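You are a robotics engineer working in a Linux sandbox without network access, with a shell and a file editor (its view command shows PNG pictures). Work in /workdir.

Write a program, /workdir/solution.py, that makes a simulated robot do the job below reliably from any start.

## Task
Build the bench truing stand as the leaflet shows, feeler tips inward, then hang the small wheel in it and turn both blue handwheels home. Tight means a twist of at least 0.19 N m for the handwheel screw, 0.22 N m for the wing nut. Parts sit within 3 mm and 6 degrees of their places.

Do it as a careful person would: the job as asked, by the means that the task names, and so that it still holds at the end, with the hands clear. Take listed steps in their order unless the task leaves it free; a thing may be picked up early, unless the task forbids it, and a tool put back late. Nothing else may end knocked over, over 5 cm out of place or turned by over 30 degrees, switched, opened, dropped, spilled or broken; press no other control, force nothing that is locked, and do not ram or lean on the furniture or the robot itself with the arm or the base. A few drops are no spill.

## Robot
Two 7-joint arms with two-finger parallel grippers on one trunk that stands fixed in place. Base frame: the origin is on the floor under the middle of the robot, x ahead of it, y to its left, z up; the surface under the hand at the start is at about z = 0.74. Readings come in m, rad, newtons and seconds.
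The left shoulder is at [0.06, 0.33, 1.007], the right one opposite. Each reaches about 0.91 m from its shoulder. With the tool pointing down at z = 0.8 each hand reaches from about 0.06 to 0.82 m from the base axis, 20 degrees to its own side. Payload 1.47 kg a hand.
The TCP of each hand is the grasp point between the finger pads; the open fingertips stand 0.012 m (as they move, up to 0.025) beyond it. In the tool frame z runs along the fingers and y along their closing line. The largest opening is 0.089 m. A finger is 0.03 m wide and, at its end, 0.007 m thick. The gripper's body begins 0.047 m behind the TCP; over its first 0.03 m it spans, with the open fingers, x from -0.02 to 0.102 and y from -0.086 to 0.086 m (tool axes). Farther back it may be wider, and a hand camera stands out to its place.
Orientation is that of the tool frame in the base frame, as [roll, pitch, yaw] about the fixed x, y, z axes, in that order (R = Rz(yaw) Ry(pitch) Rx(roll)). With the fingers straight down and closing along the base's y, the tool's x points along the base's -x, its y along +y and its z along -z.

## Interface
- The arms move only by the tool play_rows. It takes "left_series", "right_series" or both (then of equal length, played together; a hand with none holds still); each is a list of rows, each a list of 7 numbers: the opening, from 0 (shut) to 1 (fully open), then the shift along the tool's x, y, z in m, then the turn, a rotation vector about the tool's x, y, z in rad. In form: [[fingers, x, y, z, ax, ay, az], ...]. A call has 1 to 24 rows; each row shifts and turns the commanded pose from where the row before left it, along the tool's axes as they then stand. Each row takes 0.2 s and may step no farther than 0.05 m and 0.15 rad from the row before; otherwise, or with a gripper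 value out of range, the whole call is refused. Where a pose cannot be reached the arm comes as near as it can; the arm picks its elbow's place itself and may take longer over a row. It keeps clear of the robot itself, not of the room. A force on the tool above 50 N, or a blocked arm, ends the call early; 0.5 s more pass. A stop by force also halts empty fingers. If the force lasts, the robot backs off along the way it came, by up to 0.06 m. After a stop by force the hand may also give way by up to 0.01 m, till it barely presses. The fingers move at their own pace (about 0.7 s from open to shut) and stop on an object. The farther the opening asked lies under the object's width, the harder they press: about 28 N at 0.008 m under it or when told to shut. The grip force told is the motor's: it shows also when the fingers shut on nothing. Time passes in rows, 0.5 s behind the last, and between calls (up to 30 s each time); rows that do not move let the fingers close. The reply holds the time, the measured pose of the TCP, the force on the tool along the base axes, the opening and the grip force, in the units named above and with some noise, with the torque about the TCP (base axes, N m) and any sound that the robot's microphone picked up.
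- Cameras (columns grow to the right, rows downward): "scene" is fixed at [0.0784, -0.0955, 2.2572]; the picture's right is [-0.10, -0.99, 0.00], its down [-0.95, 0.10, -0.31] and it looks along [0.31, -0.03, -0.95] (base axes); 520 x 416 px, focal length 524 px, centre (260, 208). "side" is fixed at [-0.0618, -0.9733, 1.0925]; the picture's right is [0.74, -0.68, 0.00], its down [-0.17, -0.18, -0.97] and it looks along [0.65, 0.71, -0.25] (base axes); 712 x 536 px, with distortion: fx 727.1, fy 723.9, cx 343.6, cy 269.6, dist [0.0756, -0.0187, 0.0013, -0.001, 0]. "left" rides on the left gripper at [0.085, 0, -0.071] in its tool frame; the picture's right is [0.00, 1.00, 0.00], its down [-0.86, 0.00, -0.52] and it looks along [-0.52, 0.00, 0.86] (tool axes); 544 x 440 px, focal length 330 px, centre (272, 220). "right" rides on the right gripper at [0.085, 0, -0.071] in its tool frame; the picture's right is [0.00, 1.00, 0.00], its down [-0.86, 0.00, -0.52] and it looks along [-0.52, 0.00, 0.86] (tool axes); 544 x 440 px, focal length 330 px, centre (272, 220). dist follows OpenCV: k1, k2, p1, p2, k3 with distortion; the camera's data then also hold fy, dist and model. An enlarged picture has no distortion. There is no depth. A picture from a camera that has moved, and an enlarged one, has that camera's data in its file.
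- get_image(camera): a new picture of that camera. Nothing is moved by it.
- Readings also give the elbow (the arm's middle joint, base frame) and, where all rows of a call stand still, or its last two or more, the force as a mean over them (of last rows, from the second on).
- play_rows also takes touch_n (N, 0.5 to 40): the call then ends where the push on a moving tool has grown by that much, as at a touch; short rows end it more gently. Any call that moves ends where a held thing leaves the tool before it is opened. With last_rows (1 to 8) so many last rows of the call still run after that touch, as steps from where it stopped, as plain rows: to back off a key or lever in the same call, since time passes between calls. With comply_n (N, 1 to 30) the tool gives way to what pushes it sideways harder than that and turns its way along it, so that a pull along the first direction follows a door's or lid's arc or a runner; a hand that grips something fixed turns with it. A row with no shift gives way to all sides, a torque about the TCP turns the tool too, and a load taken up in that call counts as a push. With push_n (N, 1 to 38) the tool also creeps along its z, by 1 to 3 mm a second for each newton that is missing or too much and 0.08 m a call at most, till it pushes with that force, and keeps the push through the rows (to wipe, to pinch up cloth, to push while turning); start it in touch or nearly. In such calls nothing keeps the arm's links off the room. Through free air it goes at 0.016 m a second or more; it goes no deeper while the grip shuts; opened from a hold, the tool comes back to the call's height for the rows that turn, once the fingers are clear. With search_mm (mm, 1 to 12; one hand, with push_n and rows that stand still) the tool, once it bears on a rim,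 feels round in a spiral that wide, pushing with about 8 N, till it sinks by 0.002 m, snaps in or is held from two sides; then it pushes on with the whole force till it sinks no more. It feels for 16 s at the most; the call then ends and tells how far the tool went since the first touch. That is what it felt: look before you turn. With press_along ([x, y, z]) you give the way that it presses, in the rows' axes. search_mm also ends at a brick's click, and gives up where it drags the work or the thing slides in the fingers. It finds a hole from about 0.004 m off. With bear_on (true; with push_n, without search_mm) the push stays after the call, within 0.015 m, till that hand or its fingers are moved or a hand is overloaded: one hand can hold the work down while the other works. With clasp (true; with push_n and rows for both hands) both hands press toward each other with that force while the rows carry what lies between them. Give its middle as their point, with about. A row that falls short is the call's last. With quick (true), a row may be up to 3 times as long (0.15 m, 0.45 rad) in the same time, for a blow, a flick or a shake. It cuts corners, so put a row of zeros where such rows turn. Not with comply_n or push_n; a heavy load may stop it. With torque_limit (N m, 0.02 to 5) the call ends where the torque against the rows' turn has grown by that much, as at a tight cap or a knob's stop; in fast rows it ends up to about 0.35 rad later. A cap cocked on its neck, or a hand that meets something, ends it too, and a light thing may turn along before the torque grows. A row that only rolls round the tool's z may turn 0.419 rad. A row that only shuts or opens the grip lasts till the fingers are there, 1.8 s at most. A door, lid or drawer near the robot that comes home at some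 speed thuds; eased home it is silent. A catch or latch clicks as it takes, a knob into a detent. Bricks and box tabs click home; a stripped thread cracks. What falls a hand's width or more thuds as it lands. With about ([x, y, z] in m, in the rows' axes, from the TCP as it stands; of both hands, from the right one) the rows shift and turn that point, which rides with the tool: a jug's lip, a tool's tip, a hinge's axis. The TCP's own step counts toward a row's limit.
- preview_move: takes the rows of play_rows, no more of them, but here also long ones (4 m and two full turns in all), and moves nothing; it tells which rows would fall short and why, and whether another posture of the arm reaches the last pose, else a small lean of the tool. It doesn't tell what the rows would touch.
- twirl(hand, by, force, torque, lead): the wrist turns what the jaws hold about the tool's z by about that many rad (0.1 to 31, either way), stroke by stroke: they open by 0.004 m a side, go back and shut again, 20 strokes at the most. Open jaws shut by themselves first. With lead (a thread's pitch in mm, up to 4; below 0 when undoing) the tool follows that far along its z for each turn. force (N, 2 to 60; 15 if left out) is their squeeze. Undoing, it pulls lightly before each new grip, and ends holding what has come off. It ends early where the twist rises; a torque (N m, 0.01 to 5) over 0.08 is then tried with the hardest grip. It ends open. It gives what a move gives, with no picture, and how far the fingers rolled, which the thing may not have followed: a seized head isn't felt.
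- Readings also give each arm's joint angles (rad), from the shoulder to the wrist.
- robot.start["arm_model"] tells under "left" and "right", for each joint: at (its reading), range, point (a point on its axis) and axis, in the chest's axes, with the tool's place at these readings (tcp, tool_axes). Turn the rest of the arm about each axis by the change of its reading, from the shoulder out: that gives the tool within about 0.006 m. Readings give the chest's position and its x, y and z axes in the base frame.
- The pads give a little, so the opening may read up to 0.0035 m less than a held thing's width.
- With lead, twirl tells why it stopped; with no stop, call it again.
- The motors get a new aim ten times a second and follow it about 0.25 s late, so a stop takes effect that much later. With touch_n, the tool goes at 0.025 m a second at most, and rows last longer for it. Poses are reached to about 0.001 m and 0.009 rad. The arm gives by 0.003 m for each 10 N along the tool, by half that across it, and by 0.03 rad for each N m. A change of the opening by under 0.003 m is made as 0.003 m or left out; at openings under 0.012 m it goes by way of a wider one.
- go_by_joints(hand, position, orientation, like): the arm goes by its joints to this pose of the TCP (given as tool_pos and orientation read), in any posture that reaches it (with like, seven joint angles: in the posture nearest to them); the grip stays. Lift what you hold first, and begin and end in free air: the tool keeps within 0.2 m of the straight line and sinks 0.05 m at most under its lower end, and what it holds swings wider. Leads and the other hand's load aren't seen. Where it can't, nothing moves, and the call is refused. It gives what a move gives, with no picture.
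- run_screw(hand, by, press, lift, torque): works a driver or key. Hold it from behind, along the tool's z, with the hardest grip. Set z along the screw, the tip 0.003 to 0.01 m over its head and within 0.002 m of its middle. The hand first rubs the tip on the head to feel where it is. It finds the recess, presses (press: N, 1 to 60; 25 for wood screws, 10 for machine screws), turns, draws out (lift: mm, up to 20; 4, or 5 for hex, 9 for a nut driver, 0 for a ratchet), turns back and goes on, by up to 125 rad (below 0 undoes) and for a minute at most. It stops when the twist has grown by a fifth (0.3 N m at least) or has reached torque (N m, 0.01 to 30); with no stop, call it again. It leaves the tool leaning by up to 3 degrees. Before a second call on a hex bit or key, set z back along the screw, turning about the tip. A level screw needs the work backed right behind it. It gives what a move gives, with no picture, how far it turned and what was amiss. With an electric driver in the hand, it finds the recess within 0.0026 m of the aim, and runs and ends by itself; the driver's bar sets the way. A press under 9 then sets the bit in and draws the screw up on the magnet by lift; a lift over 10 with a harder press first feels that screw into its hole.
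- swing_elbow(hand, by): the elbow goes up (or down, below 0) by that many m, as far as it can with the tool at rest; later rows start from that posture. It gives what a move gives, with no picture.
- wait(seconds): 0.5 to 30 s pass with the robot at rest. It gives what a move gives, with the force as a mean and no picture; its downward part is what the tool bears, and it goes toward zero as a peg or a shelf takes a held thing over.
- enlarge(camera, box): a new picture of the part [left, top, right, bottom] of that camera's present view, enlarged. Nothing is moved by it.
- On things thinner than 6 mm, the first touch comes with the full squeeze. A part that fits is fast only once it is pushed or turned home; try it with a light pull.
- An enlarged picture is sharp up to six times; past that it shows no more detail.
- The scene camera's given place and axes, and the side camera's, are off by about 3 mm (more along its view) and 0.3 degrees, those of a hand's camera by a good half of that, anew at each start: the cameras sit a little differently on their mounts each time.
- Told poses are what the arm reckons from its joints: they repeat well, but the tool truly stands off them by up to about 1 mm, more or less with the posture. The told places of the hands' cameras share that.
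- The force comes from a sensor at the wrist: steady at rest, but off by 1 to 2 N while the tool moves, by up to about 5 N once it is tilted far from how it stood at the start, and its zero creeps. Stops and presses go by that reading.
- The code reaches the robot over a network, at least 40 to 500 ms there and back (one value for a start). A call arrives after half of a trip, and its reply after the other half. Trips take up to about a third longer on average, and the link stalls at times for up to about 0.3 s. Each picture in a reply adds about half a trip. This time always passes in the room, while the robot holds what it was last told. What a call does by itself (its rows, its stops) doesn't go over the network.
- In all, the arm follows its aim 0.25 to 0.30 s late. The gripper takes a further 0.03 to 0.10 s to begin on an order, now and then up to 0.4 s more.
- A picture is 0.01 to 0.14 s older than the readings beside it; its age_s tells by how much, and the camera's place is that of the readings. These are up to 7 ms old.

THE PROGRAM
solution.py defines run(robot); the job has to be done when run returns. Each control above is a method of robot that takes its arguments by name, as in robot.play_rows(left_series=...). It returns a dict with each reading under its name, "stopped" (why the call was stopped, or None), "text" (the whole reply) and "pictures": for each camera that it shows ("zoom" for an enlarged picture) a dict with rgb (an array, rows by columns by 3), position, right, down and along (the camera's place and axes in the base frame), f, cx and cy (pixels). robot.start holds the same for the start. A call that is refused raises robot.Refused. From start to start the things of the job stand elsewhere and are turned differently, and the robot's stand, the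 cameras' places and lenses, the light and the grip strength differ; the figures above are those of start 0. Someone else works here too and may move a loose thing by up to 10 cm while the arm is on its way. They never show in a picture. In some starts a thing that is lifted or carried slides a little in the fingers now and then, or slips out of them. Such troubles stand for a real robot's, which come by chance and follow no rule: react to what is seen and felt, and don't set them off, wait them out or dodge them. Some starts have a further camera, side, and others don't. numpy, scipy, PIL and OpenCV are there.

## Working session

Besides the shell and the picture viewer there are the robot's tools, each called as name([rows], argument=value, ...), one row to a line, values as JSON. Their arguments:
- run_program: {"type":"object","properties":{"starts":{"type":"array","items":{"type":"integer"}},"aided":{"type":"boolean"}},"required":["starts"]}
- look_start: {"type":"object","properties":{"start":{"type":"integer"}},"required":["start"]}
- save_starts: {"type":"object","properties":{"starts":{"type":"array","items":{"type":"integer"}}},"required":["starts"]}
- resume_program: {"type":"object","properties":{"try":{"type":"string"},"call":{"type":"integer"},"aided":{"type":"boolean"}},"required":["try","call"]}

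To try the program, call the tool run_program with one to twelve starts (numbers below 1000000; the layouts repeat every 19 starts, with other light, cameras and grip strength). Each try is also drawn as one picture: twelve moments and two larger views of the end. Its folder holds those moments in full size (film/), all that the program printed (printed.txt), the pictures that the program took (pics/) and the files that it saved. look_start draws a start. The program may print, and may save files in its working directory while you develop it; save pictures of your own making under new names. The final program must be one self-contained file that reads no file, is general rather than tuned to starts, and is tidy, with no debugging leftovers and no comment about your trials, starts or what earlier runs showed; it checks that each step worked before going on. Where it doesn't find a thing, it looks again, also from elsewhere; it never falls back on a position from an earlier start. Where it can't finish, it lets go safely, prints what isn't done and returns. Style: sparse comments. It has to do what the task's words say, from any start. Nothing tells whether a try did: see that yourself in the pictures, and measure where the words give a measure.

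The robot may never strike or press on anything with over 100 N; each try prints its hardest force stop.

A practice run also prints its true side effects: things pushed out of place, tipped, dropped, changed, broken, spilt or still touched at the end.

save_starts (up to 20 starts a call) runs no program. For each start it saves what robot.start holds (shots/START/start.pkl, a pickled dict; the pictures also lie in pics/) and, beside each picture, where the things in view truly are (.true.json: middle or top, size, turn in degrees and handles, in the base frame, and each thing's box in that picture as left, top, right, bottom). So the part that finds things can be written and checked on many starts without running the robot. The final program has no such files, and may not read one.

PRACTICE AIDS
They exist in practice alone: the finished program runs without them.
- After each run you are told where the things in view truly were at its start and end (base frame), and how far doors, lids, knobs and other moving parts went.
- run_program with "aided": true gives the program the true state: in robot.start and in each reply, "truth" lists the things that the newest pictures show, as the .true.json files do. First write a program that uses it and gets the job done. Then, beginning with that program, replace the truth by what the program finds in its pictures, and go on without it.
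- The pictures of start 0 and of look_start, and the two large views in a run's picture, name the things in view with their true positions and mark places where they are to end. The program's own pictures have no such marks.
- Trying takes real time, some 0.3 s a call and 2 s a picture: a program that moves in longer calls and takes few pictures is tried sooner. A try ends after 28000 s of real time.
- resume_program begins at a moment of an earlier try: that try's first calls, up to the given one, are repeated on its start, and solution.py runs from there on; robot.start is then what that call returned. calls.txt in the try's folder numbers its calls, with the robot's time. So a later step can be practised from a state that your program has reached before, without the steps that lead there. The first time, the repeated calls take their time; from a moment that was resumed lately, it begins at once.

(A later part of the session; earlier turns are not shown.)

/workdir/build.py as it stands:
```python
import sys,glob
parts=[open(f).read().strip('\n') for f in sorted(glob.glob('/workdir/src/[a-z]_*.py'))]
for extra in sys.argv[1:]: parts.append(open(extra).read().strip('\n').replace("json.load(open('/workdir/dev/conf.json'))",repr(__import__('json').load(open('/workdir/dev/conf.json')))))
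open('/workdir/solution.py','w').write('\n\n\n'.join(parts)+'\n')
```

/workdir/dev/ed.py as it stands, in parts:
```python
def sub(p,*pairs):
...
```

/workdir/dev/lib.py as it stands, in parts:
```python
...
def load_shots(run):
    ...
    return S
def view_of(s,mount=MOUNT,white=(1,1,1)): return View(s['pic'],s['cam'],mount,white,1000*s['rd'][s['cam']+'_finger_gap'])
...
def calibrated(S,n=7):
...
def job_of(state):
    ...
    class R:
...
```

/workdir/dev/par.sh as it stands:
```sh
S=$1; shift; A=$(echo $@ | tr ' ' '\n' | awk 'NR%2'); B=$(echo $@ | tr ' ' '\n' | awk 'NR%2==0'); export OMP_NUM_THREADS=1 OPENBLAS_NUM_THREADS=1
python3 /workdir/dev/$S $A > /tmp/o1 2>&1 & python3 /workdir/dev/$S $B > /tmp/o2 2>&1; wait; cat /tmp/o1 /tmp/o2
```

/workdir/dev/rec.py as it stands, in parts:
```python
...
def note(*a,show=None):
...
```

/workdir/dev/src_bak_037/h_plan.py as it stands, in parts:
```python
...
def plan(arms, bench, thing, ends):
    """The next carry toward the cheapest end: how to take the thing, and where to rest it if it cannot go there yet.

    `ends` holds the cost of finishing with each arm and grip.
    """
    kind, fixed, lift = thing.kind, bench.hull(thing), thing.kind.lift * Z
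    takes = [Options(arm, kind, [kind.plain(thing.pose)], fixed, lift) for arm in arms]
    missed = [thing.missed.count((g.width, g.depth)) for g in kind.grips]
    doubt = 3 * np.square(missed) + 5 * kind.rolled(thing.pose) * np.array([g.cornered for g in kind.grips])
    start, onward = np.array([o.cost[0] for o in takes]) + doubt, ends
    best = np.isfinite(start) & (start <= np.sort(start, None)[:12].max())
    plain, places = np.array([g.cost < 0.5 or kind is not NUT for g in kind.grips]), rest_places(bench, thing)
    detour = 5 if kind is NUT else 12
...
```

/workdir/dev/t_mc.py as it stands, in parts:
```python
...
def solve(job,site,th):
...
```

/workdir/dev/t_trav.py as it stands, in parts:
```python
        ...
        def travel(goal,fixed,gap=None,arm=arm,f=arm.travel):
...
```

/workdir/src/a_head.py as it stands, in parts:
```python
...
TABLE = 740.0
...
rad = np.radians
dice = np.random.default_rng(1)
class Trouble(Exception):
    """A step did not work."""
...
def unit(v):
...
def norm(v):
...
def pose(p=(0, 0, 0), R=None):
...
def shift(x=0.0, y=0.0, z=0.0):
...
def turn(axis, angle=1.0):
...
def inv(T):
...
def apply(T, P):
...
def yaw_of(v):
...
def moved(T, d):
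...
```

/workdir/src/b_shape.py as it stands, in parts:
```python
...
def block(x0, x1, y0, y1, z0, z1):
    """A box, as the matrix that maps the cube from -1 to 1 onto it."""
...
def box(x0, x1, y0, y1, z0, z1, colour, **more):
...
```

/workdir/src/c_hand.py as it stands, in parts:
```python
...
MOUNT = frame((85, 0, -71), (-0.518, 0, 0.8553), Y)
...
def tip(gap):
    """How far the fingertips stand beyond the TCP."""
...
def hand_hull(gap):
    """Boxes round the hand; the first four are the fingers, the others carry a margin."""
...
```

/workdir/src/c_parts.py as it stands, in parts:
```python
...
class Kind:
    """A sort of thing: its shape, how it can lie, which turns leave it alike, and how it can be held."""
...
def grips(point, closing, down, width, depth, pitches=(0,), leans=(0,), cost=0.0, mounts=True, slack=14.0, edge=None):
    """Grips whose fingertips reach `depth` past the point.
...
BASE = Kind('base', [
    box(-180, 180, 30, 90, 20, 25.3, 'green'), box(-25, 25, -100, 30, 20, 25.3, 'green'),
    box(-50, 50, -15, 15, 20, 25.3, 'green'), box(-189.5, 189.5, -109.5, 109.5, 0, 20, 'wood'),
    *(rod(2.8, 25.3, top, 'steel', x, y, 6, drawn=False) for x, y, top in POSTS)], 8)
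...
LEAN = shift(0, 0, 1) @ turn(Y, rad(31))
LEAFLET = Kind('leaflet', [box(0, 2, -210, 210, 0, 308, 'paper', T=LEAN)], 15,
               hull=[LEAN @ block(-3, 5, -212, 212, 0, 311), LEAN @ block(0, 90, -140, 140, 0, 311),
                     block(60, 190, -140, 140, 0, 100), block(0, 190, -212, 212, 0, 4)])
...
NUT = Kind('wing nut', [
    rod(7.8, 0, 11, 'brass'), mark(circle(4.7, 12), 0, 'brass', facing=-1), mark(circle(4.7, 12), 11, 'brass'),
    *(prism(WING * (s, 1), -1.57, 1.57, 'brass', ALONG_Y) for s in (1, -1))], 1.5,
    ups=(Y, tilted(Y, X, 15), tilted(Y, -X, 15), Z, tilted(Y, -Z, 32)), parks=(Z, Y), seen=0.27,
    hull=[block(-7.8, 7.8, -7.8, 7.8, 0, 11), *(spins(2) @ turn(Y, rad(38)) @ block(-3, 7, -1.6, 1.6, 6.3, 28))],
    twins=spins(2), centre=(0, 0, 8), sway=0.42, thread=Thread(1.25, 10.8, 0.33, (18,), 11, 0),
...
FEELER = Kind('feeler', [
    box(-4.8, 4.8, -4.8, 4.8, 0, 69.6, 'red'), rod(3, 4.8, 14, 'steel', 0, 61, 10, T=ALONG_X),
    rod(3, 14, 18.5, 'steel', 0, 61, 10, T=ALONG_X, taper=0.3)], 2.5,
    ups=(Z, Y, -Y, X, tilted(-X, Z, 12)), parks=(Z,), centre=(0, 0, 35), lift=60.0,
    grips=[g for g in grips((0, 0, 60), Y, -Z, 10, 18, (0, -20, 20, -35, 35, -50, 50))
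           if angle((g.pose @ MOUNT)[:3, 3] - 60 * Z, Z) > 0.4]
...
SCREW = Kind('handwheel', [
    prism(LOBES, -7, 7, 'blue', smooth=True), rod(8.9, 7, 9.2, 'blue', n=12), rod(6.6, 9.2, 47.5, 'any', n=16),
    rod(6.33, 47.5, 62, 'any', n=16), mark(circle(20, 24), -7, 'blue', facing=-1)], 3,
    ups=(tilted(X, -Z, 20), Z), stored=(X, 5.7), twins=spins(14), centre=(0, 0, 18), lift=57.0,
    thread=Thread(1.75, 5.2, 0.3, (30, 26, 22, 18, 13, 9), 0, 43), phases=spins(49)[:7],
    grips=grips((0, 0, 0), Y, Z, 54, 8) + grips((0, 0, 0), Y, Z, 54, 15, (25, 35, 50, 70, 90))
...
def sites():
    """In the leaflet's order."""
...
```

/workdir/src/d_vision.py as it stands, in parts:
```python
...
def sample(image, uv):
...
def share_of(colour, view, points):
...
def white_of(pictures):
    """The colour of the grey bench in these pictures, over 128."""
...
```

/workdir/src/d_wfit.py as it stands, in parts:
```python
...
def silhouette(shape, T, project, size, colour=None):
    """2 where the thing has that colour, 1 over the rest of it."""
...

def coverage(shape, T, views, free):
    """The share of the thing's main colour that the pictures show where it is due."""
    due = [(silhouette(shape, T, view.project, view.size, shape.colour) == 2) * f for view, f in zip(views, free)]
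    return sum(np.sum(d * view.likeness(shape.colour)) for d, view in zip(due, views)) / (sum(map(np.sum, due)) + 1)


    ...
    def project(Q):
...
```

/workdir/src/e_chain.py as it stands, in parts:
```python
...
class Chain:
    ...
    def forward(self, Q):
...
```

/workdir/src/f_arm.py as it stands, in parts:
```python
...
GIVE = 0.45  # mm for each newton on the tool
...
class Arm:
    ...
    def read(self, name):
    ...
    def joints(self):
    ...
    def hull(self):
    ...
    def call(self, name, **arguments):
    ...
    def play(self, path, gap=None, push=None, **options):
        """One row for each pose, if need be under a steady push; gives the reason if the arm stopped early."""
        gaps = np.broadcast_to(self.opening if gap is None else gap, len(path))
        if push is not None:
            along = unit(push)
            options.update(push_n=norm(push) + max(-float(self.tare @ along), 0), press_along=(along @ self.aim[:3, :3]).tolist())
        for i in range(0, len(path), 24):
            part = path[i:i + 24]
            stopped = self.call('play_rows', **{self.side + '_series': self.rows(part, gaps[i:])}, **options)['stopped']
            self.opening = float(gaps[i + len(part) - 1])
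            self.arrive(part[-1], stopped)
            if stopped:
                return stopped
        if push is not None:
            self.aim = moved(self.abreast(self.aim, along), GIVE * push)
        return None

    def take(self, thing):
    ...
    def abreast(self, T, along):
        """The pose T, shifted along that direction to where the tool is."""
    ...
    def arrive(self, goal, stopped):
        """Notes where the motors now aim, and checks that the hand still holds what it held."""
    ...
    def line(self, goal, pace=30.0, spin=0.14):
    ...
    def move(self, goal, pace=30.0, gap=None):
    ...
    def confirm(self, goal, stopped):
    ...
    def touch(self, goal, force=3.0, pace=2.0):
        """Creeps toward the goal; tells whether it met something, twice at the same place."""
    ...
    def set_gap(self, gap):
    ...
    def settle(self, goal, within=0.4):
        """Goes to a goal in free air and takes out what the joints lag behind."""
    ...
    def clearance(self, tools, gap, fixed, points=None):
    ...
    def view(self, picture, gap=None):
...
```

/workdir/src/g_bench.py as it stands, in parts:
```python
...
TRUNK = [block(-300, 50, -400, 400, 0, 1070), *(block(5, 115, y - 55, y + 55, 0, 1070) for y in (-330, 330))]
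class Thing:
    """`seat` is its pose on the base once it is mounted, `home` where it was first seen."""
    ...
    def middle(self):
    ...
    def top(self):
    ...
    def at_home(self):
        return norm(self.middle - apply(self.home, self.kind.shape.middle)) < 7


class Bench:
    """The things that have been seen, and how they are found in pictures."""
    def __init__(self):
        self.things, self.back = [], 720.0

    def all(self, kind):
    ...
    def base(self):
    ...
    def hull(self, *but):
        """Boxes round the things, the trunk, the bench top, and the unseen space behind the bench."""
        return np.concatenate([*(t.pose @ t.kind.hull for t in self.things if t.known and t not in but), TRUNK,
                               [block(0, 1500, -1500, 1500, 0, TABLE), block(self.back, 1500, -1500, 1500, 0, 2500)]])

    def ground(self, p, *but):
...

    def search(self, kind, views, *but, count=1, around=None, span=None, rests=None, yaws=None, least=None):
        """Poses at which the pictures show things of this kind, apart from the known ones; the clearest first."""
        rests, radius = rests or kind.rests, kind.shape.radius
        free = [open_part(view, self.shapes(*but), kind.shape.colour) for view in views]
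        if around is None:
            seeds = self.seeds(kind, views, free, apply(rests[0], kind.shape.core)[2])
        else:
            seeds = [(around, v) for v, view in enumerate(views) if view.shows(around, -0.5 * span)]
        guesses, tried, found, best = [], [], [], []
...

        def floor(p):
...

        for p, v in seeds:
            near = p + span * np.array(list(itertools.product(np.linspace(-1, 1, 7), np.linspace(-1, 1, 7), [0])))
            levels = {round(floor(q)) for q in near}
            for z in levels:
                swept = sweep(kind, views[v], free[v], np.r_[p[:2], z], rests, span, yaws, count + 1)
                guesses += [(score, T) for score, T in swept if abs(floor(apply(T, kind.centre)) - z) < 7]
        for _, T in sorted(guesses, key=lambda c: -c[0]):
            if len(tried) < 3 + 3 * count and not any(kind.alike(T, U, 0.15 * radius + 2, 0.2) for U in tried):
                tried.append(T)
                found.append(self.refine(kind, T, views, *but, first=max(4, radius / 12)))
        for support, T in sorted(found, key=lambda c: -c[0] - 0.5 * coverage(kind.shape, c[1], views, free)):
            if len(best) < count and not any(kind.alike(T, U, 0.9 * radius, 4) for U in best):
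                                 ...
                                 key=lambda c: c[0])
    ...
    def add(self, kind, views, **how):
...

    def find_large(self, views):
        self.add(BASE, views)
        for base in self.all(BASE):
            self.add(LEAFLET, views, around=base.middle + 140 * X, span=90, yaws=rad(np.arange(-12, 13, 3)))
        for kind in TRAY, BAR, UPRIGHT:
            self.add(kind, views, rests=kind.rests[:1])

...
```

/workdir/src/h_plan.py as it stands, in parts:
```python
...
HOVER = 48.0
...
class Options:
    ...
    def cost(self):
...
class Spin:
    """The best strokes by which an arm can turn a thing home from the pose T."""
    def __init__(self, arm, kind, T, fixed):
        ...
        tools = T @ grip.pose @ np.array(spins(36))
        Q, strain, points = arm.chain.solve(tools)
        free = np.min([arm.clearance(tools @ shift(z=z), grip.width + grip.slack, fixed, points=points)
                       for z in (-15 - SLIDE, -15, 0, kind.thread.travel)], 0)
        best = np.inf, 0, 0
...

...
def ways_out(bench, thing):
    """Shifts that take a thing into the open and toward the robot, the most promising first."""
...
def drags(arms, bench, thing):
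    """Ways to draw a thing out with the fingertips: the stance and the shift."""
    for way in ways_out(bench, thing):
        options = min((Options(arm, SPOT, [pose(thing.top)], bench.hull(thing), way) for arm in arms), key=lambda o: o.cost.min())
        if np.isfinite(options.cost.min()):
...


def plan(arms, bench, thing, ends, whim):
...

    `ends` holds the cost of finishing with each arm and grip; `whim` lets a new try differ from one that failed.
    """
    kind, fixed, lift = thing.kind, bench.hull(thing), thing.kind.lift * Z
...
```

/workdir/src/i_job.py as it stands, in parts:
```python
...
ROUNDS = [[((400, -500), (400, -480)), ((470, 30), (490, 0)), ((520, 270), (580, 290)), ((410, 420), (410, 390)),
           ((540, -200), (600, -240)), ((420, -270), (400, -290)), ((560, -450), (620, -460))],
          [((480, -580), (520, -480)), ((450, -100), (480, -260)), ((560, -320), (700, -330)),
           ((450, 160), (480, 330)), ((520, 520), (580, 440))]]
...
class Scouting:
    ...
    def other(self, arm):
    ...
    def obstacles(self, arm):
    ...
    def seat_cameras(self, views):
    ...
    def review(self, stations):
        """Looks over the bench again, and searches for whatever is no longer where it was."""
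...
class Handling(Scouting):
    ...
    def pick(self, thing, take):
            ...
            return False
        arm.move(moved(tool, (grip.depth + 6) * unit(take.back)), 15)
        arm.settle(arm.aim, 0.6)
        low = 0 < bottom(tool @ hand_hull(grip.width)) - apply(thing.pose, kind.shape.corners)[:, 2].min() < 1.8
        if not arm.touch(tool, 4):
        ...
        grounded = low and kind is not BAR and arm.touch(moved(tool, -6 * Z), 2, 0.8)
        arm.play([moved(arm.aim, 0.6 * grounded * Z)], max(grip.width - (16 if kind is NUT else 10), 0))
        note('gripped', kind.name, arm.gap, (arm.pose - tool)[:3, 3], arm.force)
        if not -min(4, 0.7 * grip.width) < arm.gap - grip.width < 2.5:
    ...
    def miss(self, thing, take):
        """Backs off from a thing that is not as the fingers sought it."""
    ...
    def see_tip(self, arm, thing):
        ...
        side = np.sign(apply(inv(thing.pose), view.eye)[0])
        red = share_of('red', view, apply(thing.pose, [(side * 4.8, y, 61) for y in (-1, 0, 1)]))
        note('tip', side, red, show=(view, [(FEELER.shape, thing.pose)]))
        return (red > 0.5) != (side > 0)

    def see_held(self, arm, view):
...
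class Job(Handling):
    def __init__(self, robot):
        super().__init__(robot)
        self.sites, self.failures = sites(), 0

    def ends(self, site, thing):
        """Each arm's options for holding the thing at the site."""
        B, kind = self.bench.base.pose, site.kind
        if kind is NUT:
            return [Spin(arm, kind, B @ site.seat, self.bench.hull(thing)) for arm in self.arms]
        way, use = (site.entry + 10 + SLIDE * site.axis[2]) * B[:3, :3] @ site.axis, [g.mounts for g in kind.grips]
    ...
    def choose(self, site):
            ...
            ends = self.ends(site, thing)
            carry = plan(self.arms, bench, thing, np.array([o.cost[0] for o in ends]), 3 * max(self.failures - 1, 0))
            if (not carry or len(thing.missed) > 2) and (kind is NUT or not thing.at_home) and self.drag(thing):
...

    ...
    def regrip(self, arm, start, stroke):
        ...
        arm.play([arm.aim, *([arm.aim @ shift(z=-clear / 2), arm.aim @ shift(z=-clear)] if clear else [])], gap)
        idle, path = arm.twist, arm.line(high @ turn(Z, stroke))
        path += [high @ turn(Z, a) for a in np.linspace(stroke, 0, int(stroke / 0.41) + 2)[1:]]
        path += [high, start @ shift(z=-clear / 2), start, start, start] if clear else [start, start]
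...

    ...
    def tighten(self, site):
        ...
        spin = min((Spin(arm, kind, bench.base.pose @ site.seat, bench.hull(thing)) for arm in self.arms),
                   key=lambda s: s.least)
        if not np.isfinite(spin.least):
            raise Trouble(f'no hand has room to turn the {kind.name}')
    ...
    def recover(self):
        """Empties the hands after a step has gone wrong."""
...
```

View /tmp/m.png

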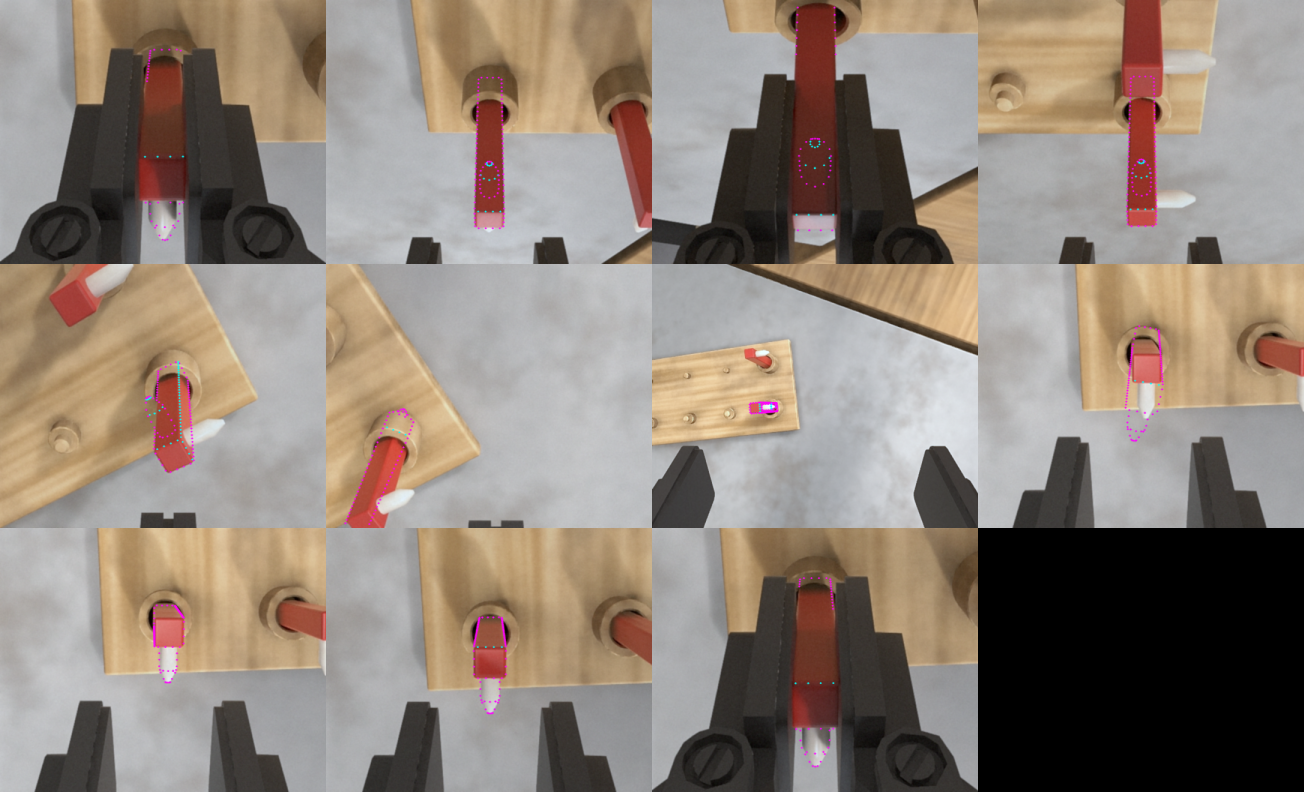

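```bash
cd /workdir/dev; cat > t_tip.py <<'E'
from lib import *
import re
for run in sorted(glob.glob('/workdir/runs/03[178]_start*')):
    rn=run.split('/')[-1]; L=open(run+'/log.txt').read().split('\n'); S=None; o=[]
    for l in L:
        m=re.match(r'\[(\d+) \d+s\] plan feeler (\w+) (\d+)',l)
        if m: g=int(m[3])
        m=re.match(r'\[(\d+) \d+s\] tip (\S+) (\S+)',l)
        if m:
            if S is None: S=load_shots(rn); C=calibrated(S)
            s=[s for s in S if s['n']==int(m[1])][0]; v=view_of(s,*C[s['cam']]); T=v.tool@inv(FEELER.grips[g].pose); side=float(m[2])
            c=np.log(sample(v.image,v.project(apply(T,[(side*4.8,y,61) for y in(-1,0,1)]))[None])[0]+6)
            o.append('g%d %+d red %s rg %.2f'%(g,side,m[3],np.mean(c[:,0]-c[:,1])))
    if o: print(rn,' | '.join(o),flush=True)
E
python3 t_tip.py; cd ..; grep -H " held [0-9]" runs/038_start*/log.txt | python3 -c "
import sys,re
n=0
for l in sys.stdin:
    v=[float(x) for x in re.findall(r'-?\d+\.\d*(?:e-?\+?\d+)?',l.split('held')[1])]; n+=1
    if max(map(abs,v[5:8]))>6 or max(map(abs,v[2:5]))>3.5: print(l.strip()[14:120].replace('/log.txt',''))
print(n)"
```

```text
031_start39 g4 -1 red 0.96 rg 0.99 | g0 -1 red 1.00 rg 0.81 | g4 -1 red 1.00 rg 1.03
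031_start45 g4 -1 red 1.00 rg 1.24 | g4 -1 red 1.00 rg 1.18
037_start46 g4 -1 red 0.93 rg 0.73 | g5 +1 red 0.00 rg 0.07
037_start47 g4 -1 red 0.85 rg 0.72 | g4 -1 red 0.73 rg 0.78
037_start48 g4 -1 red 0.81 rg 0.72 | g4 -1 red 0.67 rg 0.76
037_start51 g4 -1 red 0.78 rg 0.75 | g4 -1 red 0.66 rg 0.76
037_start52 g4 -1 red 0.83 rg 0.81 | g4 -1 red 0.67 rg 0.79
037_start53 g4 -1 red 0.71 rg 0.74 | g4 -1 red 0.84 rg 0.74
037_start55 g5 +1 red 0.00 rg 0.06 | g4 -1 red 0.80 rg 0.85
037_start57 g4 -1 red 0.89 rg 0.69 | g4 -1 red 0.78 rg 0.72
038_start59 g5 +1 red 0.00 rg 0.03 | g4 -1 red 0.76 rg 0.74
038_start60 g4 -1 red 0.94 rg 0.67 | g4 -1 red 0.64 rg 0.75
038_start61 g5 +1 red 0.00 rg 0.03 | g4 -1 red 0.85 rg 0.82
038_start62 g5 +1 red 1.00 rg 0.91 | g4 -1 red 0.78 rg 0.66 | g4 -1 red 0.62 rg 0.70
038_start63 g4 -1 red 0.78 rg 0.73 | g4 -1 red 0.95 rg 0.78
038_start65 g4 -1 red 0.22 rg 0.63 | g5 +1 red 1.00 rg 0.84 | g4 -1 red 0.72 rg 0.77 | g5 +1 red 0.00 rg 0.04
038_start68 g4 -1 red 1.00 rg 0.77 | g4 -1 red 1.00 rg 0.81
038_start69 g4 -1 red 1.00 rg 0.78 | g4 -1 red 0.98 rg 0.84
038_start73 g4 -1 red 0.77 rg 0.64 | g5 +1 red 0.00 rg 0.05
038_start75 g5 +1 red 0.00 rg 0.07 | g4 -1 red 0.90 rg 0.79
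038_start76 g4 -1 red 0.99 rg 0.72 | g4 -1 red 0.90 rg 0.75
60:[447 901s] held 0.30 0.30 [ 0.18 -0.04  3.82] [ 0.07 -0.75 -0.03]
62:[390 717s] held 0.56 0.81 [0.64 0.82 6.96] [ 0.04 -1.2  -0.93]
68:[333 636s] held 0.68 1.26 [-0.17  0.17  6.08] [-0.14 -0.62  0.13]
68:[405 810s] held 0.32 0.56 [-1.7   0.22  3.09] [ 0.95 19.05  1.07]
73:[26 72s] held 0.35 0.54 [-3.38  1.01 10.25] [0.3  0.16 0.07]
75:[31 83s] held 0.48 0.58 [-0.76 -0.45  5.34] [ 0.14 -0.21  0.22]
343
```

```bash
cd /workdir/dev; cp -r ../src src_bak_038; cat ed.py; python3 - <<'E'
from ed import sub
sub('i_job',
("""        red = share_of('red', view, apply(thing.pose, [(side * 4.8, y, 61) for y in (-1, 0, 1)]))
        note('tip', side, red, show=(view, [(FEELER.shape, thing.pose)]))
        return (red > 0.5) != (side > 0)
""","""        spots = view.project(apply(thing.pose, [[(side * 4.8, y, 61) for y in (-1, 0, 1)]]))
        red, green, _ = sample(view.image, spots).mean((0, 1)) + 6
        note('tip', side, red / green, show=(view, [(FEELER.shape, thing.pose)]))
        return (red > 1.4 * green) != (side > 0)
"""),
("""        arm.move(moved(tool, (grip.depth + 6) * unit(take.back)), 15)
        arm.settle(arm.aim, 0.6)
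""","""        if arm.touch(moved(tool, (grip.depth + 6) * unit(take.back)), 6, 5):
            note('blocked early', (arm.pose - tool)[:3, 3])
            return self.miss(thing, take)
        arm.settle(arm.aim, 0.6)
"""),
("""        arm.play([moved(arm.aim, 0.6 * grounded * Z)], max(grip.width - (16 if kind is NUT else 10), 0))
""","""        raised = moved(arm.aim, grounded * (tip(grip.width) - tip(arm.gap) - 0.3) * Z)
        arm.play([raised] * 2, [arm.opening, max(grip.width - (16 if kind is NUT else 10), 0)])
"""),
("""        idle, path = arm.twist, arm.line(high @ turn(Z, stroke))
""","""        arm.aim = arm.abreast(arm.aim, start[:3, 2])
        idle, path = arm.twist, arm.line(high @ turn(Z, stroke))
"""),
("""                   key=lambda s: s.least)
""","""                   key=lambda s: s.least + dice.uniform(0, self.whim))
"""),
("""np.array([o.cost[0] for o in ends]), 3 * max(self.failures - 1, 0))""","""np.array([o.cost[0] for o in ends]), self.whim)"""),
("""        self.sites, self.failures = sites(), 0
""","""        self.sites, self.failures = sites(), 0

    @property
    def whim(self):
        \"\"\"How much costlier a way may be than the best, so that a new try differs from those that failed.\"\"\"
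        return 3 * max(self.failures - 1, 0)
"""),
)
sub('h_plan',
("""    `ends` holds the cost of finishing with each arm and grip; `whim` lets a new try differ from one that failed.
""","""    `ends` holds the cost of finishing with each arm and grip.
"""),
("""        Q, strain, points = arm.chain.solve(tools)
        free = np.min([arm.clearance(""","""        Q, strain, points = arm.chain.solve(tools)
        strain += sum(arm.chain.solve(tools @ shift(z=z))[1] for z in (-HOVER, kind.thread.travel)) / 4
        free = np.min([arm.clearance("""),
("""    for way in ways_out(bench, thing):
        options""","""    tall = thing.top[2] - apply(thing.pose, thing.kind.shape.corners)[:, 2].min() > 60
    for way in () if tall else ways_out(bench, thing):
        options"""),
)
sub('g_bench',
("return norm(self.middle - apply(self.home, self.kind.shape.middle)) < 7","return norm(apply(self.pose, self.kind.centre) - apply(self.home, self.kind.centre)) < 7"),
)
sub('f_arm',
("""            along = unit(push)
            options.update(push_n=norm(push) + max(-float(self.tare @ along), 0), press_along=(along @ self.aim[:3, :3]).tolist())
""","""            along = unit(push)
            asked = max(norm(push) - float(self.tare @ along), 1.0)
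            options.update(push_n=asked, press_along=(along @ self.aim[:3, :3]).tolist())
"""),
("moved(self.abreast(self.aim, along), GIVE * push)","moved(self.abreast(self.aim, along), GIVE * (asked + self.tare @ along) * along)"),
)
E
cat > t_tmp.py <<'E'
from t_trav import *
job=job_of('038_start63/state_trouble_594*'); B=job.bench; site=job.sites[12]
for arm in job.arms:
    sp=Spin(arm,SCREW,B.base.pose@site.seat,B.hull(site.thing)); print(arm.side,sp.stroke,sp.least)
E
python3 t_tmp.py; cat > t_tmp.py <<'E'
import pickle,glob,numpy as np
np.set_printoptions(precision=1,suppress=True,linewidth=200)
from scipy.spatial.transform import Rotation as R
for f in sorted(glob.glob('/workdir/runs/038_start*/calls.pkl')):
    C=pickle.load(open(f,'rb')); o=[]; tare={}
    for c in C:
        if c['name']=='go_by_joints': h=c['k']['hand']; tare[h]=np.array(c['rd'][h+'_wrist_force'])
        if 'push_n' in c['k']:
            h='left' if 'left_series' in c['k'] else 'right'; a=R.from_euler('xyz',c['rd'][h+'_orientation']).as_matrix()@c['k']['press_along']
            if abs(a[2])<.5: o.append('(ask %.1f tare %.1f end %.1f)'%(c['k']['push_n'],tare[h]@a,np.array(c['rd'][h+'_wrist_force'])@a))
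    print(f[-12:-10],' '.join(o))
E
python3 t_tmp.py
```

```text
def sub(p,*pairs):
    p='/workdir/src/'+p.replace('.py','')+'.py' if '/' not in p else p
    s=open(p).read()
    for a,b in pairs:
        assert s.count(a)==1,(p,a,s.count(a))
        s=s.replace(a,b)
    open(p,'w').write(s)
left 0.0 inf
right 3.8397243543875246 8.946776988300249
58 
59 (ask 4.0 tare 0.3 end -2.7) (ask 4.1 tare -0.1 end -3.6)
60 (ask 4.7 tare -0.7 end -3.8) (ask 4.7 tare -0.7 end -5.3) (ask 4.3 tare -0.3 end -3.6)
61 (ask 4.8 tare -0.8 end -4.9) (ask 4.0 tare 0.1 end -3.0)
62 (ask 5.4 tare -1.4 end -3.8) (ask 5.4 tare -1.4 end -5.8) (ask 5.1 tare -1.1 end -5.1) (ask 5.1 tare -1.1 end -5.2) (ask 5.1 tare -1.1 end -3.9)
63 
65 (ask 4.4 tare -0.4 end -5.3) (ask 4.0 tare 0.3 end -5.2)
68 (ask 4.4 tare -0.4 end -4.7) (ask 4.4 tare -0.4 end -3.0) (ask 4.4 tare -0.4 end -4.3) (ask 4.4 tare -0.4 end -4.3) (ask 4.0 tare 0.4 end -3.2) (ask 4.0 tare 0.4 end -3.4)
69 (ask 4.1 tare -0.1 end -1.9) (ask 4.1 tare -0.1 end -4.1) (ask 4.0 tare 6.6 end -3.6) (ask 4.0 tare 6.6 end -4.6)
73 (ask 4.0 tare 0.0 end -5.5) (ask 4.9 tare -0.9 end -4.7) (ask 4.9 tare -0.9 end -5.5)
75 (ask 4.2 tare -0.2 end -4.4) (ask 4.2 tare -0.2 end -3.6) (ask 4.4 tare -0.4 end -4.7) (ask 4.4 tare -0.4 end -4.0)
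76 (ask 4.3 tare -0.3 end -3.3) (ask 7.3 tare -3.2 end -6.7)
```

```bash
cd /workdir/dev; python3 - <<'E'
from ed import sub
sub('d_wfit',
('''def coverage(shape, T, views, free):
    """The share of the thing's main colour that the pictures show where it is due."""
    due = [(silhouette(shape, T, view.project, view.size, shape.colour) == 2) * f for view, f in zip(views, free)]
''','''def coverage(shape, T, views, free, about=False):
    """The share of the thing's main colour that the pictures show where it is due, or else round about it."""
    due = (silhouette(shape, T, view.project, view.size, shape.colour) for view in views)
    due = [(cv2.dilate(d, np.ones((15, 15))) * (d == 0) > 0 if about else d == 2) * f for d, f in zip(due, free)]
'''))
sub('g_bench',
('''        for _, T in sorted(guesses, key=lambda c: -c[0]):
            if len(tried)''','''        for _, T in sorted(guesses, key=lambda c: -c[0]):
            if len(tried)'''),
('''        for p, v in seeds:
            near =''','''        def contrast(T):
            return coverage(kind.shape, T, views, free) - coverage(kind.shape, T, views, free, about=True)

        for p, v in seeds:
            near ='''),
("key=lambda c: -c[0] - 0.5 * coverage(kind.shape, c[1], views, free)):","key=lambda c: -c[0] - 0.5 * contrast(c[1])):"))
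E
cat > t_leaf.py <<'E'
exec(open('/workdir/dev/lib.py').read()); exec(open('/workdir/dev/rec.py').read(),globals())
for run in sys.argv[1:]:
    S=load_shots(run)[:7]; job=job_of(run+'/state_0_*'); arms={a.side:a for a in job.arms}; job.bench=B=Bench()
    for a in job.arms: a.readings[a.side+'_finger_gap']=0.0888
    P=[(a,a.lens) for a in job.arms]+[(arms[s['cam']],s['pic']) for s in S]
    for arm in job.arms: arm.white,arm.mount=white_of([p for a,p in P if a is arm]),MOUNT
    V=[a.view(p) for a,p in P]; job.seat_cameras(V); B.add(BASE,V); base=B.base; o=[]
    ref=B.refine
    def refine(kind,T,views,*but,first=4.0):
        s,U=ref(kind,T,views,*but,first=first); o.append('(%.0f %.0f %.0f>%.0f %.0f %.0f %.2f)'%(*T[:2,3],np.degrees(yaw_of(T[:3,0])),*U[:2,3],np.degrees(yaw_of(U[:3,0])),s)); return s,U
    B.refine=refine; t=time.time()
    B.find_leaflet(V) if hasattr(B,'find_leaflet') else B.add(LEAFLET,V,around=base.middle+140*X,span=90,yaws=rad(np.arange(-12,13,3)))
    print(run[9:],base.middle[:2].round(),len(B.all(LEAFLET)),' '.join(o),'%.0fs'%(time.time()-t),flush=True)
E
timeout 560 bash par.sh t_leaf.py 038_start58 038_start62 038_start59 038_start61 038_start63 038_start65 038_start68 038_start69 038_start73 038_start75 038_start76 037_start47 037_start48 037_start51 037_start52 037_start53 037_start55 037_start57
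```

```text
58 [369.  45.] 0 (479 80 0>484 86 1 0.22) (524 119 -3>521 102 0 0.12) (466 73 12>465 75 11 0.09) (484 86 1>493 90 0 0.34) (521 102 0>514 98 0 0.21) (465 75 11>467 78 9 0.12) 1s
59 [496.  87.] 1 (616 122 0>638 130 -1 0.57) (462 96 -6>462 92 -5 0.07) (602 5 -9>611 4 -10 0.06) (638 130 -1>638 130 -1 0.62) 0s
63 [486.  91.] 1 (626 86 0>653 92 -0 0.73) (452 123 -12>451 116 -11 0.05) (587 79 -9>592 82 -5 0.11) (577 24 -9>579 21 -9 0.05) (653 92 -0>653 92 -0 0.69) 1s
68 [450.  16.] 1 (565 27 6>587 44 2 0.47) (587 44 2>592 45 2 0.43) 0s
73 [424.  55.] 1 (554 44 -6>577 38 -3 0.64) (524 61 3>521 63 1 0.10) (577 38 -3>577 38 -3 0.65) 1s
76 [ 550. -123.] 1 (675 -113 0>703 -108 0 0.79) (595 -137 3>603 -138 4 0.11) (703 -108 0>703 -108 0 0.79) 0s
48 [566. -21.] 1 (680 -11 0>702 -9 0 0.70) (531 -12 -3>533 -13 -4 0.07) (702 -9 0>702 -9 0 0.69) 0s
52 [381.  15.] 1 (501 5 0>513 9 -0 0.26) (497 33 12>499 31 11 0.07) (513 9 -0>518 8 -0 0.40) 1s
55 [461. 100.] 1 (566 84 -6>597 74 1 0.64) (576 10 -3>592 1 -2 0.08) (597 74 1>598 74 1 0.64) 1s
62 [419.   2.] 0 (524 -7 6>537 -10 6 0.07) (537 -10 6>543 -13 7 0.09) 0s
61 [420. 110.] 1 (530 105 0>553 103 3 0.31) (387 74 12>385 75 11 0.05) (547 67 -12>549 68 -13 0.06) (553 103 3>559 104 4 0.52) 1s
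65 [410.  42.] 1 (525 52 0>541 49 -1 0.42) (516 66 12>520 63 11 0.06) (541 49 -1>542 50 -1 0.42) 1s
69 [559.  17.] 1 (679 32 0>704 41 0 0.84) (531 -50 12>532 -49 13 0.03) (605 64 9>595 71 4 0.08) (704 41 0>704 41 0 0.83) 0s
75 [420.  72.] 1 (555 87 0>581 96 0 0.70) (581 96 0>581 97 0 0.70) 0s
47 [523. 107.] 1 (629 106 -6>654 90 0 0.47) (490 131 12>488 132 13 0.06) (629 19 6>637 17 9 0.05) (654 90 0>654 90 0 0.47) 1s
51 [417.  -8.] 1 (552 -23 0>581 -22 -0 0.59) (469 -29 12>467 -30 12 0.05) (513 25 9>515 20 10 0.06) (581 -22 -0>582 -23 -0 0.63) 1s
53 [552.  53.] 1 (667 67 -3>695 69 -1 0.84) (517 10 6>518 12 6 0.06) (667 8 0>694 12 -1 0.53) (695 69 -1>695 69 -1 0.85) 1s
57 [ 551. -124.] 1 (670 -119 0>703 -110 -0 0.55) (605 -134 0>604 -135 1 0.15) (656 -91 9>660 -94 12 0.07) (703 -110 -0>703 -110 -0 0.61) 1s
```

```bash
cd /workdir/dev; python3 - <<'E'
from ed import sub
sub('g_bench',
('''    def find_large(self, views):
        self.add(BASE, views)
        for base in self.all(BASE):
            self.add(LEAFLET, views, around=base.middle + 140 * X, span=90, yaws=rad(np.arange(-12, 13, 3)))
''','''    def find_leaflet(self, views):
        """It leans somewhere behind the base, about square to the bench."""
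        x, y, _ = self.base.middle
        fits = [self.refine(LEAFLET, shift(x + u, y + v, TABLE), views, *self.all(LEAFLET), first=20)
                for u in range(110, 220, 25) for v in range(-105, 106, 35)]
        support, T = self.refine(LEAFLET, max(fits, key=lambda c: c[0])[1], views, *self.all(LEAFLET), first=10)
        if support > LEAFLET.seen:
            self.things = [t for t in self.things if t.kind is not LEAFLET] + [Thing(LEAFLET, T)]

    def find_large(self, views):
        self.add(BASE, views)
        if self.all(BASE):
            self.find_leaflet(views)
'''),
('''        """Boxes round the things, the trunk, the bench top, and the unseen space behind the bench."""
        return np.concatenate([*(t.pose @ t.kind.hull for t in self.things if t.known and t not in but), TRUNK,
                               [block(0, 1500, -1500, 1500, 0, TABLE), block(self.back, 1500, -1500, 1500, 0, 2500)]])
''','''        """Boxes round the things, the trunk, the bench top, and whatever has not been seen."""
        unseen = [block(self.back, 1500, -1500, 1500, 0, 2500), *self.bumps]
        if self.all(BASE) and not self.all(LEAFLET):
            unseen.append(pose(self.base.middle) @ block(150, 500, -320, 320, -30, 260))
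        return np.concatenate([*(t.pose @ t.kind.hull for t in self.things if t.known and t not in but), TRUNK,
                               [block(0, 1500, -1500, 1500, 0, TABLE), *unseen]])
'''),
("self.things, self.back = [], 720.0","self.things, self.back, self.bumps = [], 720.0, []"),
("around=None, span=None, rests=None, yaws=None, least=None","around=None, span=None, rests=None, least=None"),
("rests, span, yaws, count + 1)","rests, span, keep=count + 1)"),
)
sub('c_parts',("""LEAFLET = Kind('leaflet', [box(0, 2, -210, 210, 0, 308, 'paper', T=LEAN)], 15,""","""LEAFLET = Kind('leaflet', [box(0, 2, -210, 210, 0, 308, 'paper', T=LEAN)], 15, seen=0.25,"""))
s=open('t_leaf.py').read().replace("' '.join(o),","o[-1],sorted(x[-5:-1] for x in o[:-1])[::-1][:8],")
open('t_leaf.py','w').write(s)
E
timeout 560 bash par.sh t_leaf.py 038_start58 038_start62 038_start59 038_start61 038_start63 038_start65 038_start68 038_start69 038_start73 038_start75 038_start76 037_start47 037_start48 037_start51 037_start52 037_start53 037_start55 037_start57 037_start46 037_start49 037_start50 037_start54 037_start56 031_start39 031_start45 031_start40 | tr -d "'"
```

```text
58 [369.  45.] 1 (495 90 -0>494 90 0 0.36) [0.36, 0.23, 0.17, 0.16, 0.15, 0.15, 0.13, 0.11] 3s
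59 [496.  87.] 1 (638 130 -1>638 130 -1 0.62) [0.62, 0.61, 0.46, 0.45, 0.44, 0.43, 0.42, 0.40] 2s
63 [486.  91.] 1 (653 92 -0>653 92 -0 0.68) [0.74, 0.70, 0.70, 0.54, 0.53, 0.52, 0.51, 0.50] 3s
68 [450.  16.] 1 (587 44 2>588 44 2 0.43) [0.47, 0.44, 0.41, 0.25, 0.24, 0.20, 0.19, 0.19] 3s
73 [424.  55.] 1 (577 38 -3>577 38 -3 0.65) [0.66, 0.64, 0.47, 0.46, 0.40, 0.40, 0.37, 0.35] 2s
76 [ 550. -123.] 1 (703 -108 0>703 -108 0 0.79) [0.79, 0.79, 0.58, 0.58, 0.56, 0.55, 0.54, 0.54] 2s
48 [566. -21.] 1 (702 -9 0>702 -9 0 0.69) [0.71, 0.70, 0.69, 0.41, 0.41, 0.40, 0.40, 0.34] 2s
52 [381.  15.] 1 (520 8 0>520 8 -0 0.42) [0.42, 0.25, 0.25, 0.24, 0.24, 0.24, 0.19, 0.16] 2s
55 [461. 100.] 1 (598 74 1>598 74 1 0.64) [0.64, 0.62, 0.44, 0.39, 0.38, 0.36, 0.33, 0.29] 2s
46 [409.  42.] 1 (547 51 -1>547 51 -1 0.60) [0.60, 0.42, 0.40, 0.37, 0.36, 0.36, 0.34, 0.32] 2s
50 [559.  16.] 1 (705 40 -0>705 40 -0 0.81) [0.80, 0.80, 0.62, 0.60, 0.57, 0.57, 0.57, 0.56] 2s
56 [420.  74.] 1 (580 96 -0>580 97 -0 0.47) [0.50, 0.48, 0.47, 0.45, 0.32, 0.32, 0.31, 0.25] 2s
45 [441. -53.] 1 (576 -49 -0>576 -49 -0 0.46) [0.46, 0.38, 0.26, 0.26, 0.24, 0.23, 0.21, 0.21] 2s
62 [419.   2.] 1 (576 -6 -2>576 -6 -2 0.57) [0.55, 0.53, 0.36, 0.34, 0.32, 0.31, 0.31, 0.29] 2s
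61 [420. 110.] 1 (559 104 4>559 104 4 0.53) [0.52, 0.35, 0.35, 0.34, 0.33, 0.32, 0.31, 0.30] 2s
65 [410.  42.] 1 (542 49 -1>542 50 -1 0.42) [0.40, 0.21, 0.16, 0.15, 0.15, 0.14, 0.12, 0.12] 2s
69 [559.  17.] 1 (704 41 0>704 41 0 0.83) [0.85, 0.83, 0.83, 0.62, 0.58, 0.58, 0.56, 0.55] 1s
75 [420.  72.] 1 (581 97 0>581 97 0 0.70) [0.69, 0.64, 0.57, 0.50, 0.45, 0.44, 0.35, 0.32] 2s
47 [523. 107.] 1 (654 90 0>654 90 0 0.47) [0.47, 0.47, 0.46, 0.27, 0.26, 0.26, 0.24, 0.22] 1s
51 [417.  -8.] 1 (582 -23 -0>582 -23 -0 0.62) [0.63, 0.59, 0.57, 0.44, 0.40, 0.37, 0.37, 0.35] 2s
53 [552.  53.] 1 (695 68 -1>695 69 -1 0.85) [0.86, 0.85, 0.85, 0.85, 0.57, 0.55, 0.53, 0.53] 2s
57 [ 551. -124.] 1 (703 -110 -0>703 -110 -0 0.61) [0.64, 0.59, 0.59, 0.58, 0.58, 0.57, 0.57, 0.51] 2s
49 [448.  19.] 1 (588 45 2>588 45 2 0.51) [0.52, 0.49, 0.40, 0.26, 0.26, 0.26, 0.26, 0.24] 3s
54 [425.  56.] 1 (578 40 -3>578 40 -3 0.52) [0.54, 0.39, 0.36, 0.34, 0.33, 0.33, 0.32, 0.29] 2s
39 [369.  45.] 1 (500 91 -0>500 91 -0 0.39) [0.39, 0.20, 0.17, 0.17, 0.15, 0.15, 0.15, 0.15] 2s
40 [497.  87.] 1 (639 130 -2>639 130 -1 0.66) [0.65, 0.65, 0.48, 0.47, 0.45, 0.45, 0.44, 0.44] 2s
```

```bash
cd /workdir/dev; python3 - <<'E'
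from ed import sub
sub('a_head',('''class Stuck(Trouble):''','''class Bumped(Trouble):
    """The arm has met something that was not known to be there."""

    def __init__(self, side, boxes):
        super().__init__(f'the {side} arm has met something on its way')
        self.boxes = list(boxes)


class Stuck(Trouble):'''))
sub('f_arm',
('''    def hop(self, goal, joints, splits=2):
        try:
            stopped = self.call('go_by_joints', hand=self.side, position=((goal[:3, 3] - self.bias) / 1000).tolist(),
                                orientation=Rotation.from_matrix(goal[:3, :3]).as_euler('xyz').tolist(),
                                like=joints.tolist())['stopped']
        except Trouble:
            if not splits:
                raise
            half = (self.joints + joints) / 2
            self.hop(self.chain.forward(half[None])[0][0], half, splits - 1)
            return self.hop(goal, joints, splits - 1)
        self.arrive(goal, stopped)
        self.confirm(goal, stopped)
        self.tare = self.force
''','''    def swing(self, goal, joints):
        stopped = self.call('go_by_joints', hand=self.side, position=((goal[:3, 3] - self.bias) / 1000).tolist(),
                            orientation=Rotation.from_matrix(goal[:3, :3]).as_euler('xyz').tolist(),
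                            like=joints.tolist())['stopped']
        self.arrive(goal, stopped)
        return stopped

    def hop(self, goal, joints, splits=2):
        start, posture = self.aim, self.joints
        try:
            stopped = self.swing(goal, joints)
        except Refusal:
            if not splits:
                raise
            half = (posture + joints) / 2
            self.hop(self.chain.forward(half[None])[0][0], half, splits - 1)
            return self.hop(goal, joints, splits - 1)
        if stopped:
            met = moved(self.pose, 25 * unit((goal - start)[:3, 3])) @ hand_hull(self.gap)
            self.swing(start, posture)
            raise Bumped(self.side, met)
        self.confirm(goal, stopped)
        self.tare = self.force
'''),
("raise Trouble(f'the robot refused a move ({refusal})')","raise Refusal(f'the robot refused a move ({refusal})')"))
sub('a_head',('''class Slipped(Trouble):''','''class Refusal(Trouble):
    """The robot will not make a move."""


class Slipped(Trouble):'''))
sub('i_job',
('''    def park(self, arm):
        if not arm.parked:
            arm.travel(arm.berth, self.obstacles(arm))
            arm.parked = True

    def go(self, arm, goal, gap=None):
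        self.park(self.other(arm))
        arm.parked = False
        arm.travel(goal, self.obstacles(arm), gap)
''','''    def steer(self, arm, goal, gap=None):
        try:
            arm.travel(goal, self.obstacles(arm), gap)
        except Bumped as bump:
            self.bench.bumps += bump.boxes
            raise

    def park(self, arm):
        if not arm.parked:
            self.steer(arm, arm.berth)
            arm.parked = True

    def go(self, arm, goal, gap=None):
        self.park(self.other(arm))
        arm.parked = False
        self.steer(arm, goal, gap)
'''),
('''        for thing in [t for t in bench.things if views and t.seat is None''','''        if bench.bumps:
            bench.find_leaflet(views)
        for thing in [t for t in bench.things if views and t.seat is None'''),
('''                    self.recover()
                    (self.tighten if site.thing else self.mount)(site)
''','''                    self.recover()
                    if self.bench.bumps:
                        self.review(ROUNDS[0])
                    (self.tighten if site.thing else self.mount)(site)
                    self.bench.bumps = []
'''),
("""        arm.play([raised] * 2, [arm.opening, max(grip.width - (16 if kind is NUT else 10), 0)])
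""","""        gaps = [grip.width + 3.5, grip.width, grip.width - 16] if kind is NUT and grip.width > 16 else [grip.width - 10]
        arm.play([raised] * (1 + len(gaps)), np.maximum([arm.opening, *gaps], 0))
"""))
sub('g_bench',
('''        fits = [self.refine(LEAFLET, shift(x + u, y + v, TABLE), views, *self.all(LEAFLET), first=20)
                for u in range(110, 220, 25) for v in range(-105, 106, 35)]
        support, T = self.refine(LEAFLET, max(fits, key=lambda c: c[0])[1], views, *self.all(LEAFLET), first=10)
        if support > LEAFLET.seen:
            self.things = [t for t in self.things if t.kind is not LEAFLET] + [Thing(LEAFLET, T)]
''','''        guesses = [shift(x + u, y + v, TABLE) for u in range(110, 220, 25) for v in range(-105, 106, 35)]
        fits = [self.refine(LEAFLET, T, views, *old, first=20) for T in guesses + [t.pose for t in old]]
        support, T = self.refine(LEAFLET, max(fits, key=lambda c: c[0])[1], views, *old, first=10)
        if support > LEAFLET.seen:
            self.things = [t for t in self.things if t not in old] + [Thing(LEAFLET, T)]
'''),("        x, y, _ = self.base.middle\n","        (x, y, _), old = self.base.middle, self.all(LEAFLET)\n"))
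E
cat > t_picks.py <<'E'
import re,glob,sys,collections
R=collections.defaultdict(list)
for f in sorted(sum([glob.glob('/workdir/runs/%s_start*/log.txt'%a) for a in sys.argv[1:]],[])):
    g=None
    for l in open(f):
        m=re.match(r'\[(\d+) \d+s\] plan (.*) (left|right) (\d+)',l)
        if m: g=(m[2],int(m[4])//2*2) ; k=m[2]
        m=re.match(r'\[(\d+) \d+s\] gripped wing nut (\S+)',l)
        if m: R[g].append('%.0f'%float(m[2]))
        if 'has left the fingers' in l and g and g[0]=='wing nut' and R[g]: R[g][-1]+='!'
for g in sorted(R): print(g[1],dict(collections.Counter(R[g])))
E
python3 t_picks.py 037 038
```

```text
0 {'4': 64, '4!': 7}
2 {'40': 32, '39': 15, '39!': 2, '24': 1, '40!': 1}
16 {'40': 1}
20 {'40': 2}
28 {'30': 7, '40': 16, '29': 1, '24': 1, '23': 1}
30 {'22': 3}
40 {'11': 4, '12': 1, '0': 1}
42 {'11': 1}
48 {'34': 3}
50 {'34': 1}
52 {'35': 1}
56 {'35': 2, '25': 1}
64 {'35': 2}
66 {'35': 1, '34': 1}
70 {'18': 1}
78 {'40!': 1}
80 {'40!': 1}
```

```bash
cd /workdir/dev; python3 - <<'E'
from ed import sub
sub('i_job',
("""        raised = moved(arm.aim, grounded * (tip(grip.width) - tip(arm.gap) - 0.3) * Z)
        gaps = [grip.width + 3.5, grip.width, grip.width - 16] if kind is NUT and grip.width > 16 else [grip.width - 10]
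        arm.play([raised] * (1 + len(gaps)), np.maximum([arm.opening, *gaps], 0))
""","""        if grounded:  # the fingertips come forward as they close
            raised = moved(arm.aim, (tip(grip.width) - tip(arm.gap) - 0.3) * Z)
            arm.play([raised] * 3, np.maximum([arm.opening, grip.width + 3.5, grip.width], 12.5))
        arm.set_gap(max(grip.width - (16 if kind is NUT else 10), 0))
"""))
E
python3 - <<'E'
from lib import *
for w,s in((39.6,11),(39.6,8),(24,8),(11,8),(10,10),(34.4,9),(21.6,9),(54,14),(28,14)): print(w,s,round(tip(w)-tip(w+s),2))
E
cd ..; python3 build.py dev/rec.py; cd dev; time timeout 570 bash par.sh t_stock2.py 038_start58 038_start62 038_start60 038_start73 038_start65 038_start63 037_start48 037_start52
```

```text
39.6 11 1.41
39.6 8 0.96
24 8 0.37
11 8 -0.1
10 10 -0.13
34.4 9 0.88
21.6 9 0.34
54 14 2.99
28 14 1.11
038_start58 19s base yaw -91 OFF 
038_start60 19s base yaw -93 OFF handw(-5 4 -0)
038_start65 21s base yaw -90 OFF 
037_start48 19s base yaw -87 OFF 
038_start62 19s base yaw -85 OFF handw(-7 1 -0)
038_start73 19s base yaw -85 OFF 
038_start63 19s base yaw 80 OFF handw(-4 1 -0)
037_start52 19s base yaw -89 OFF 
real	1m19.095s
user	2m33.145s
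sys	0m1.696s
```

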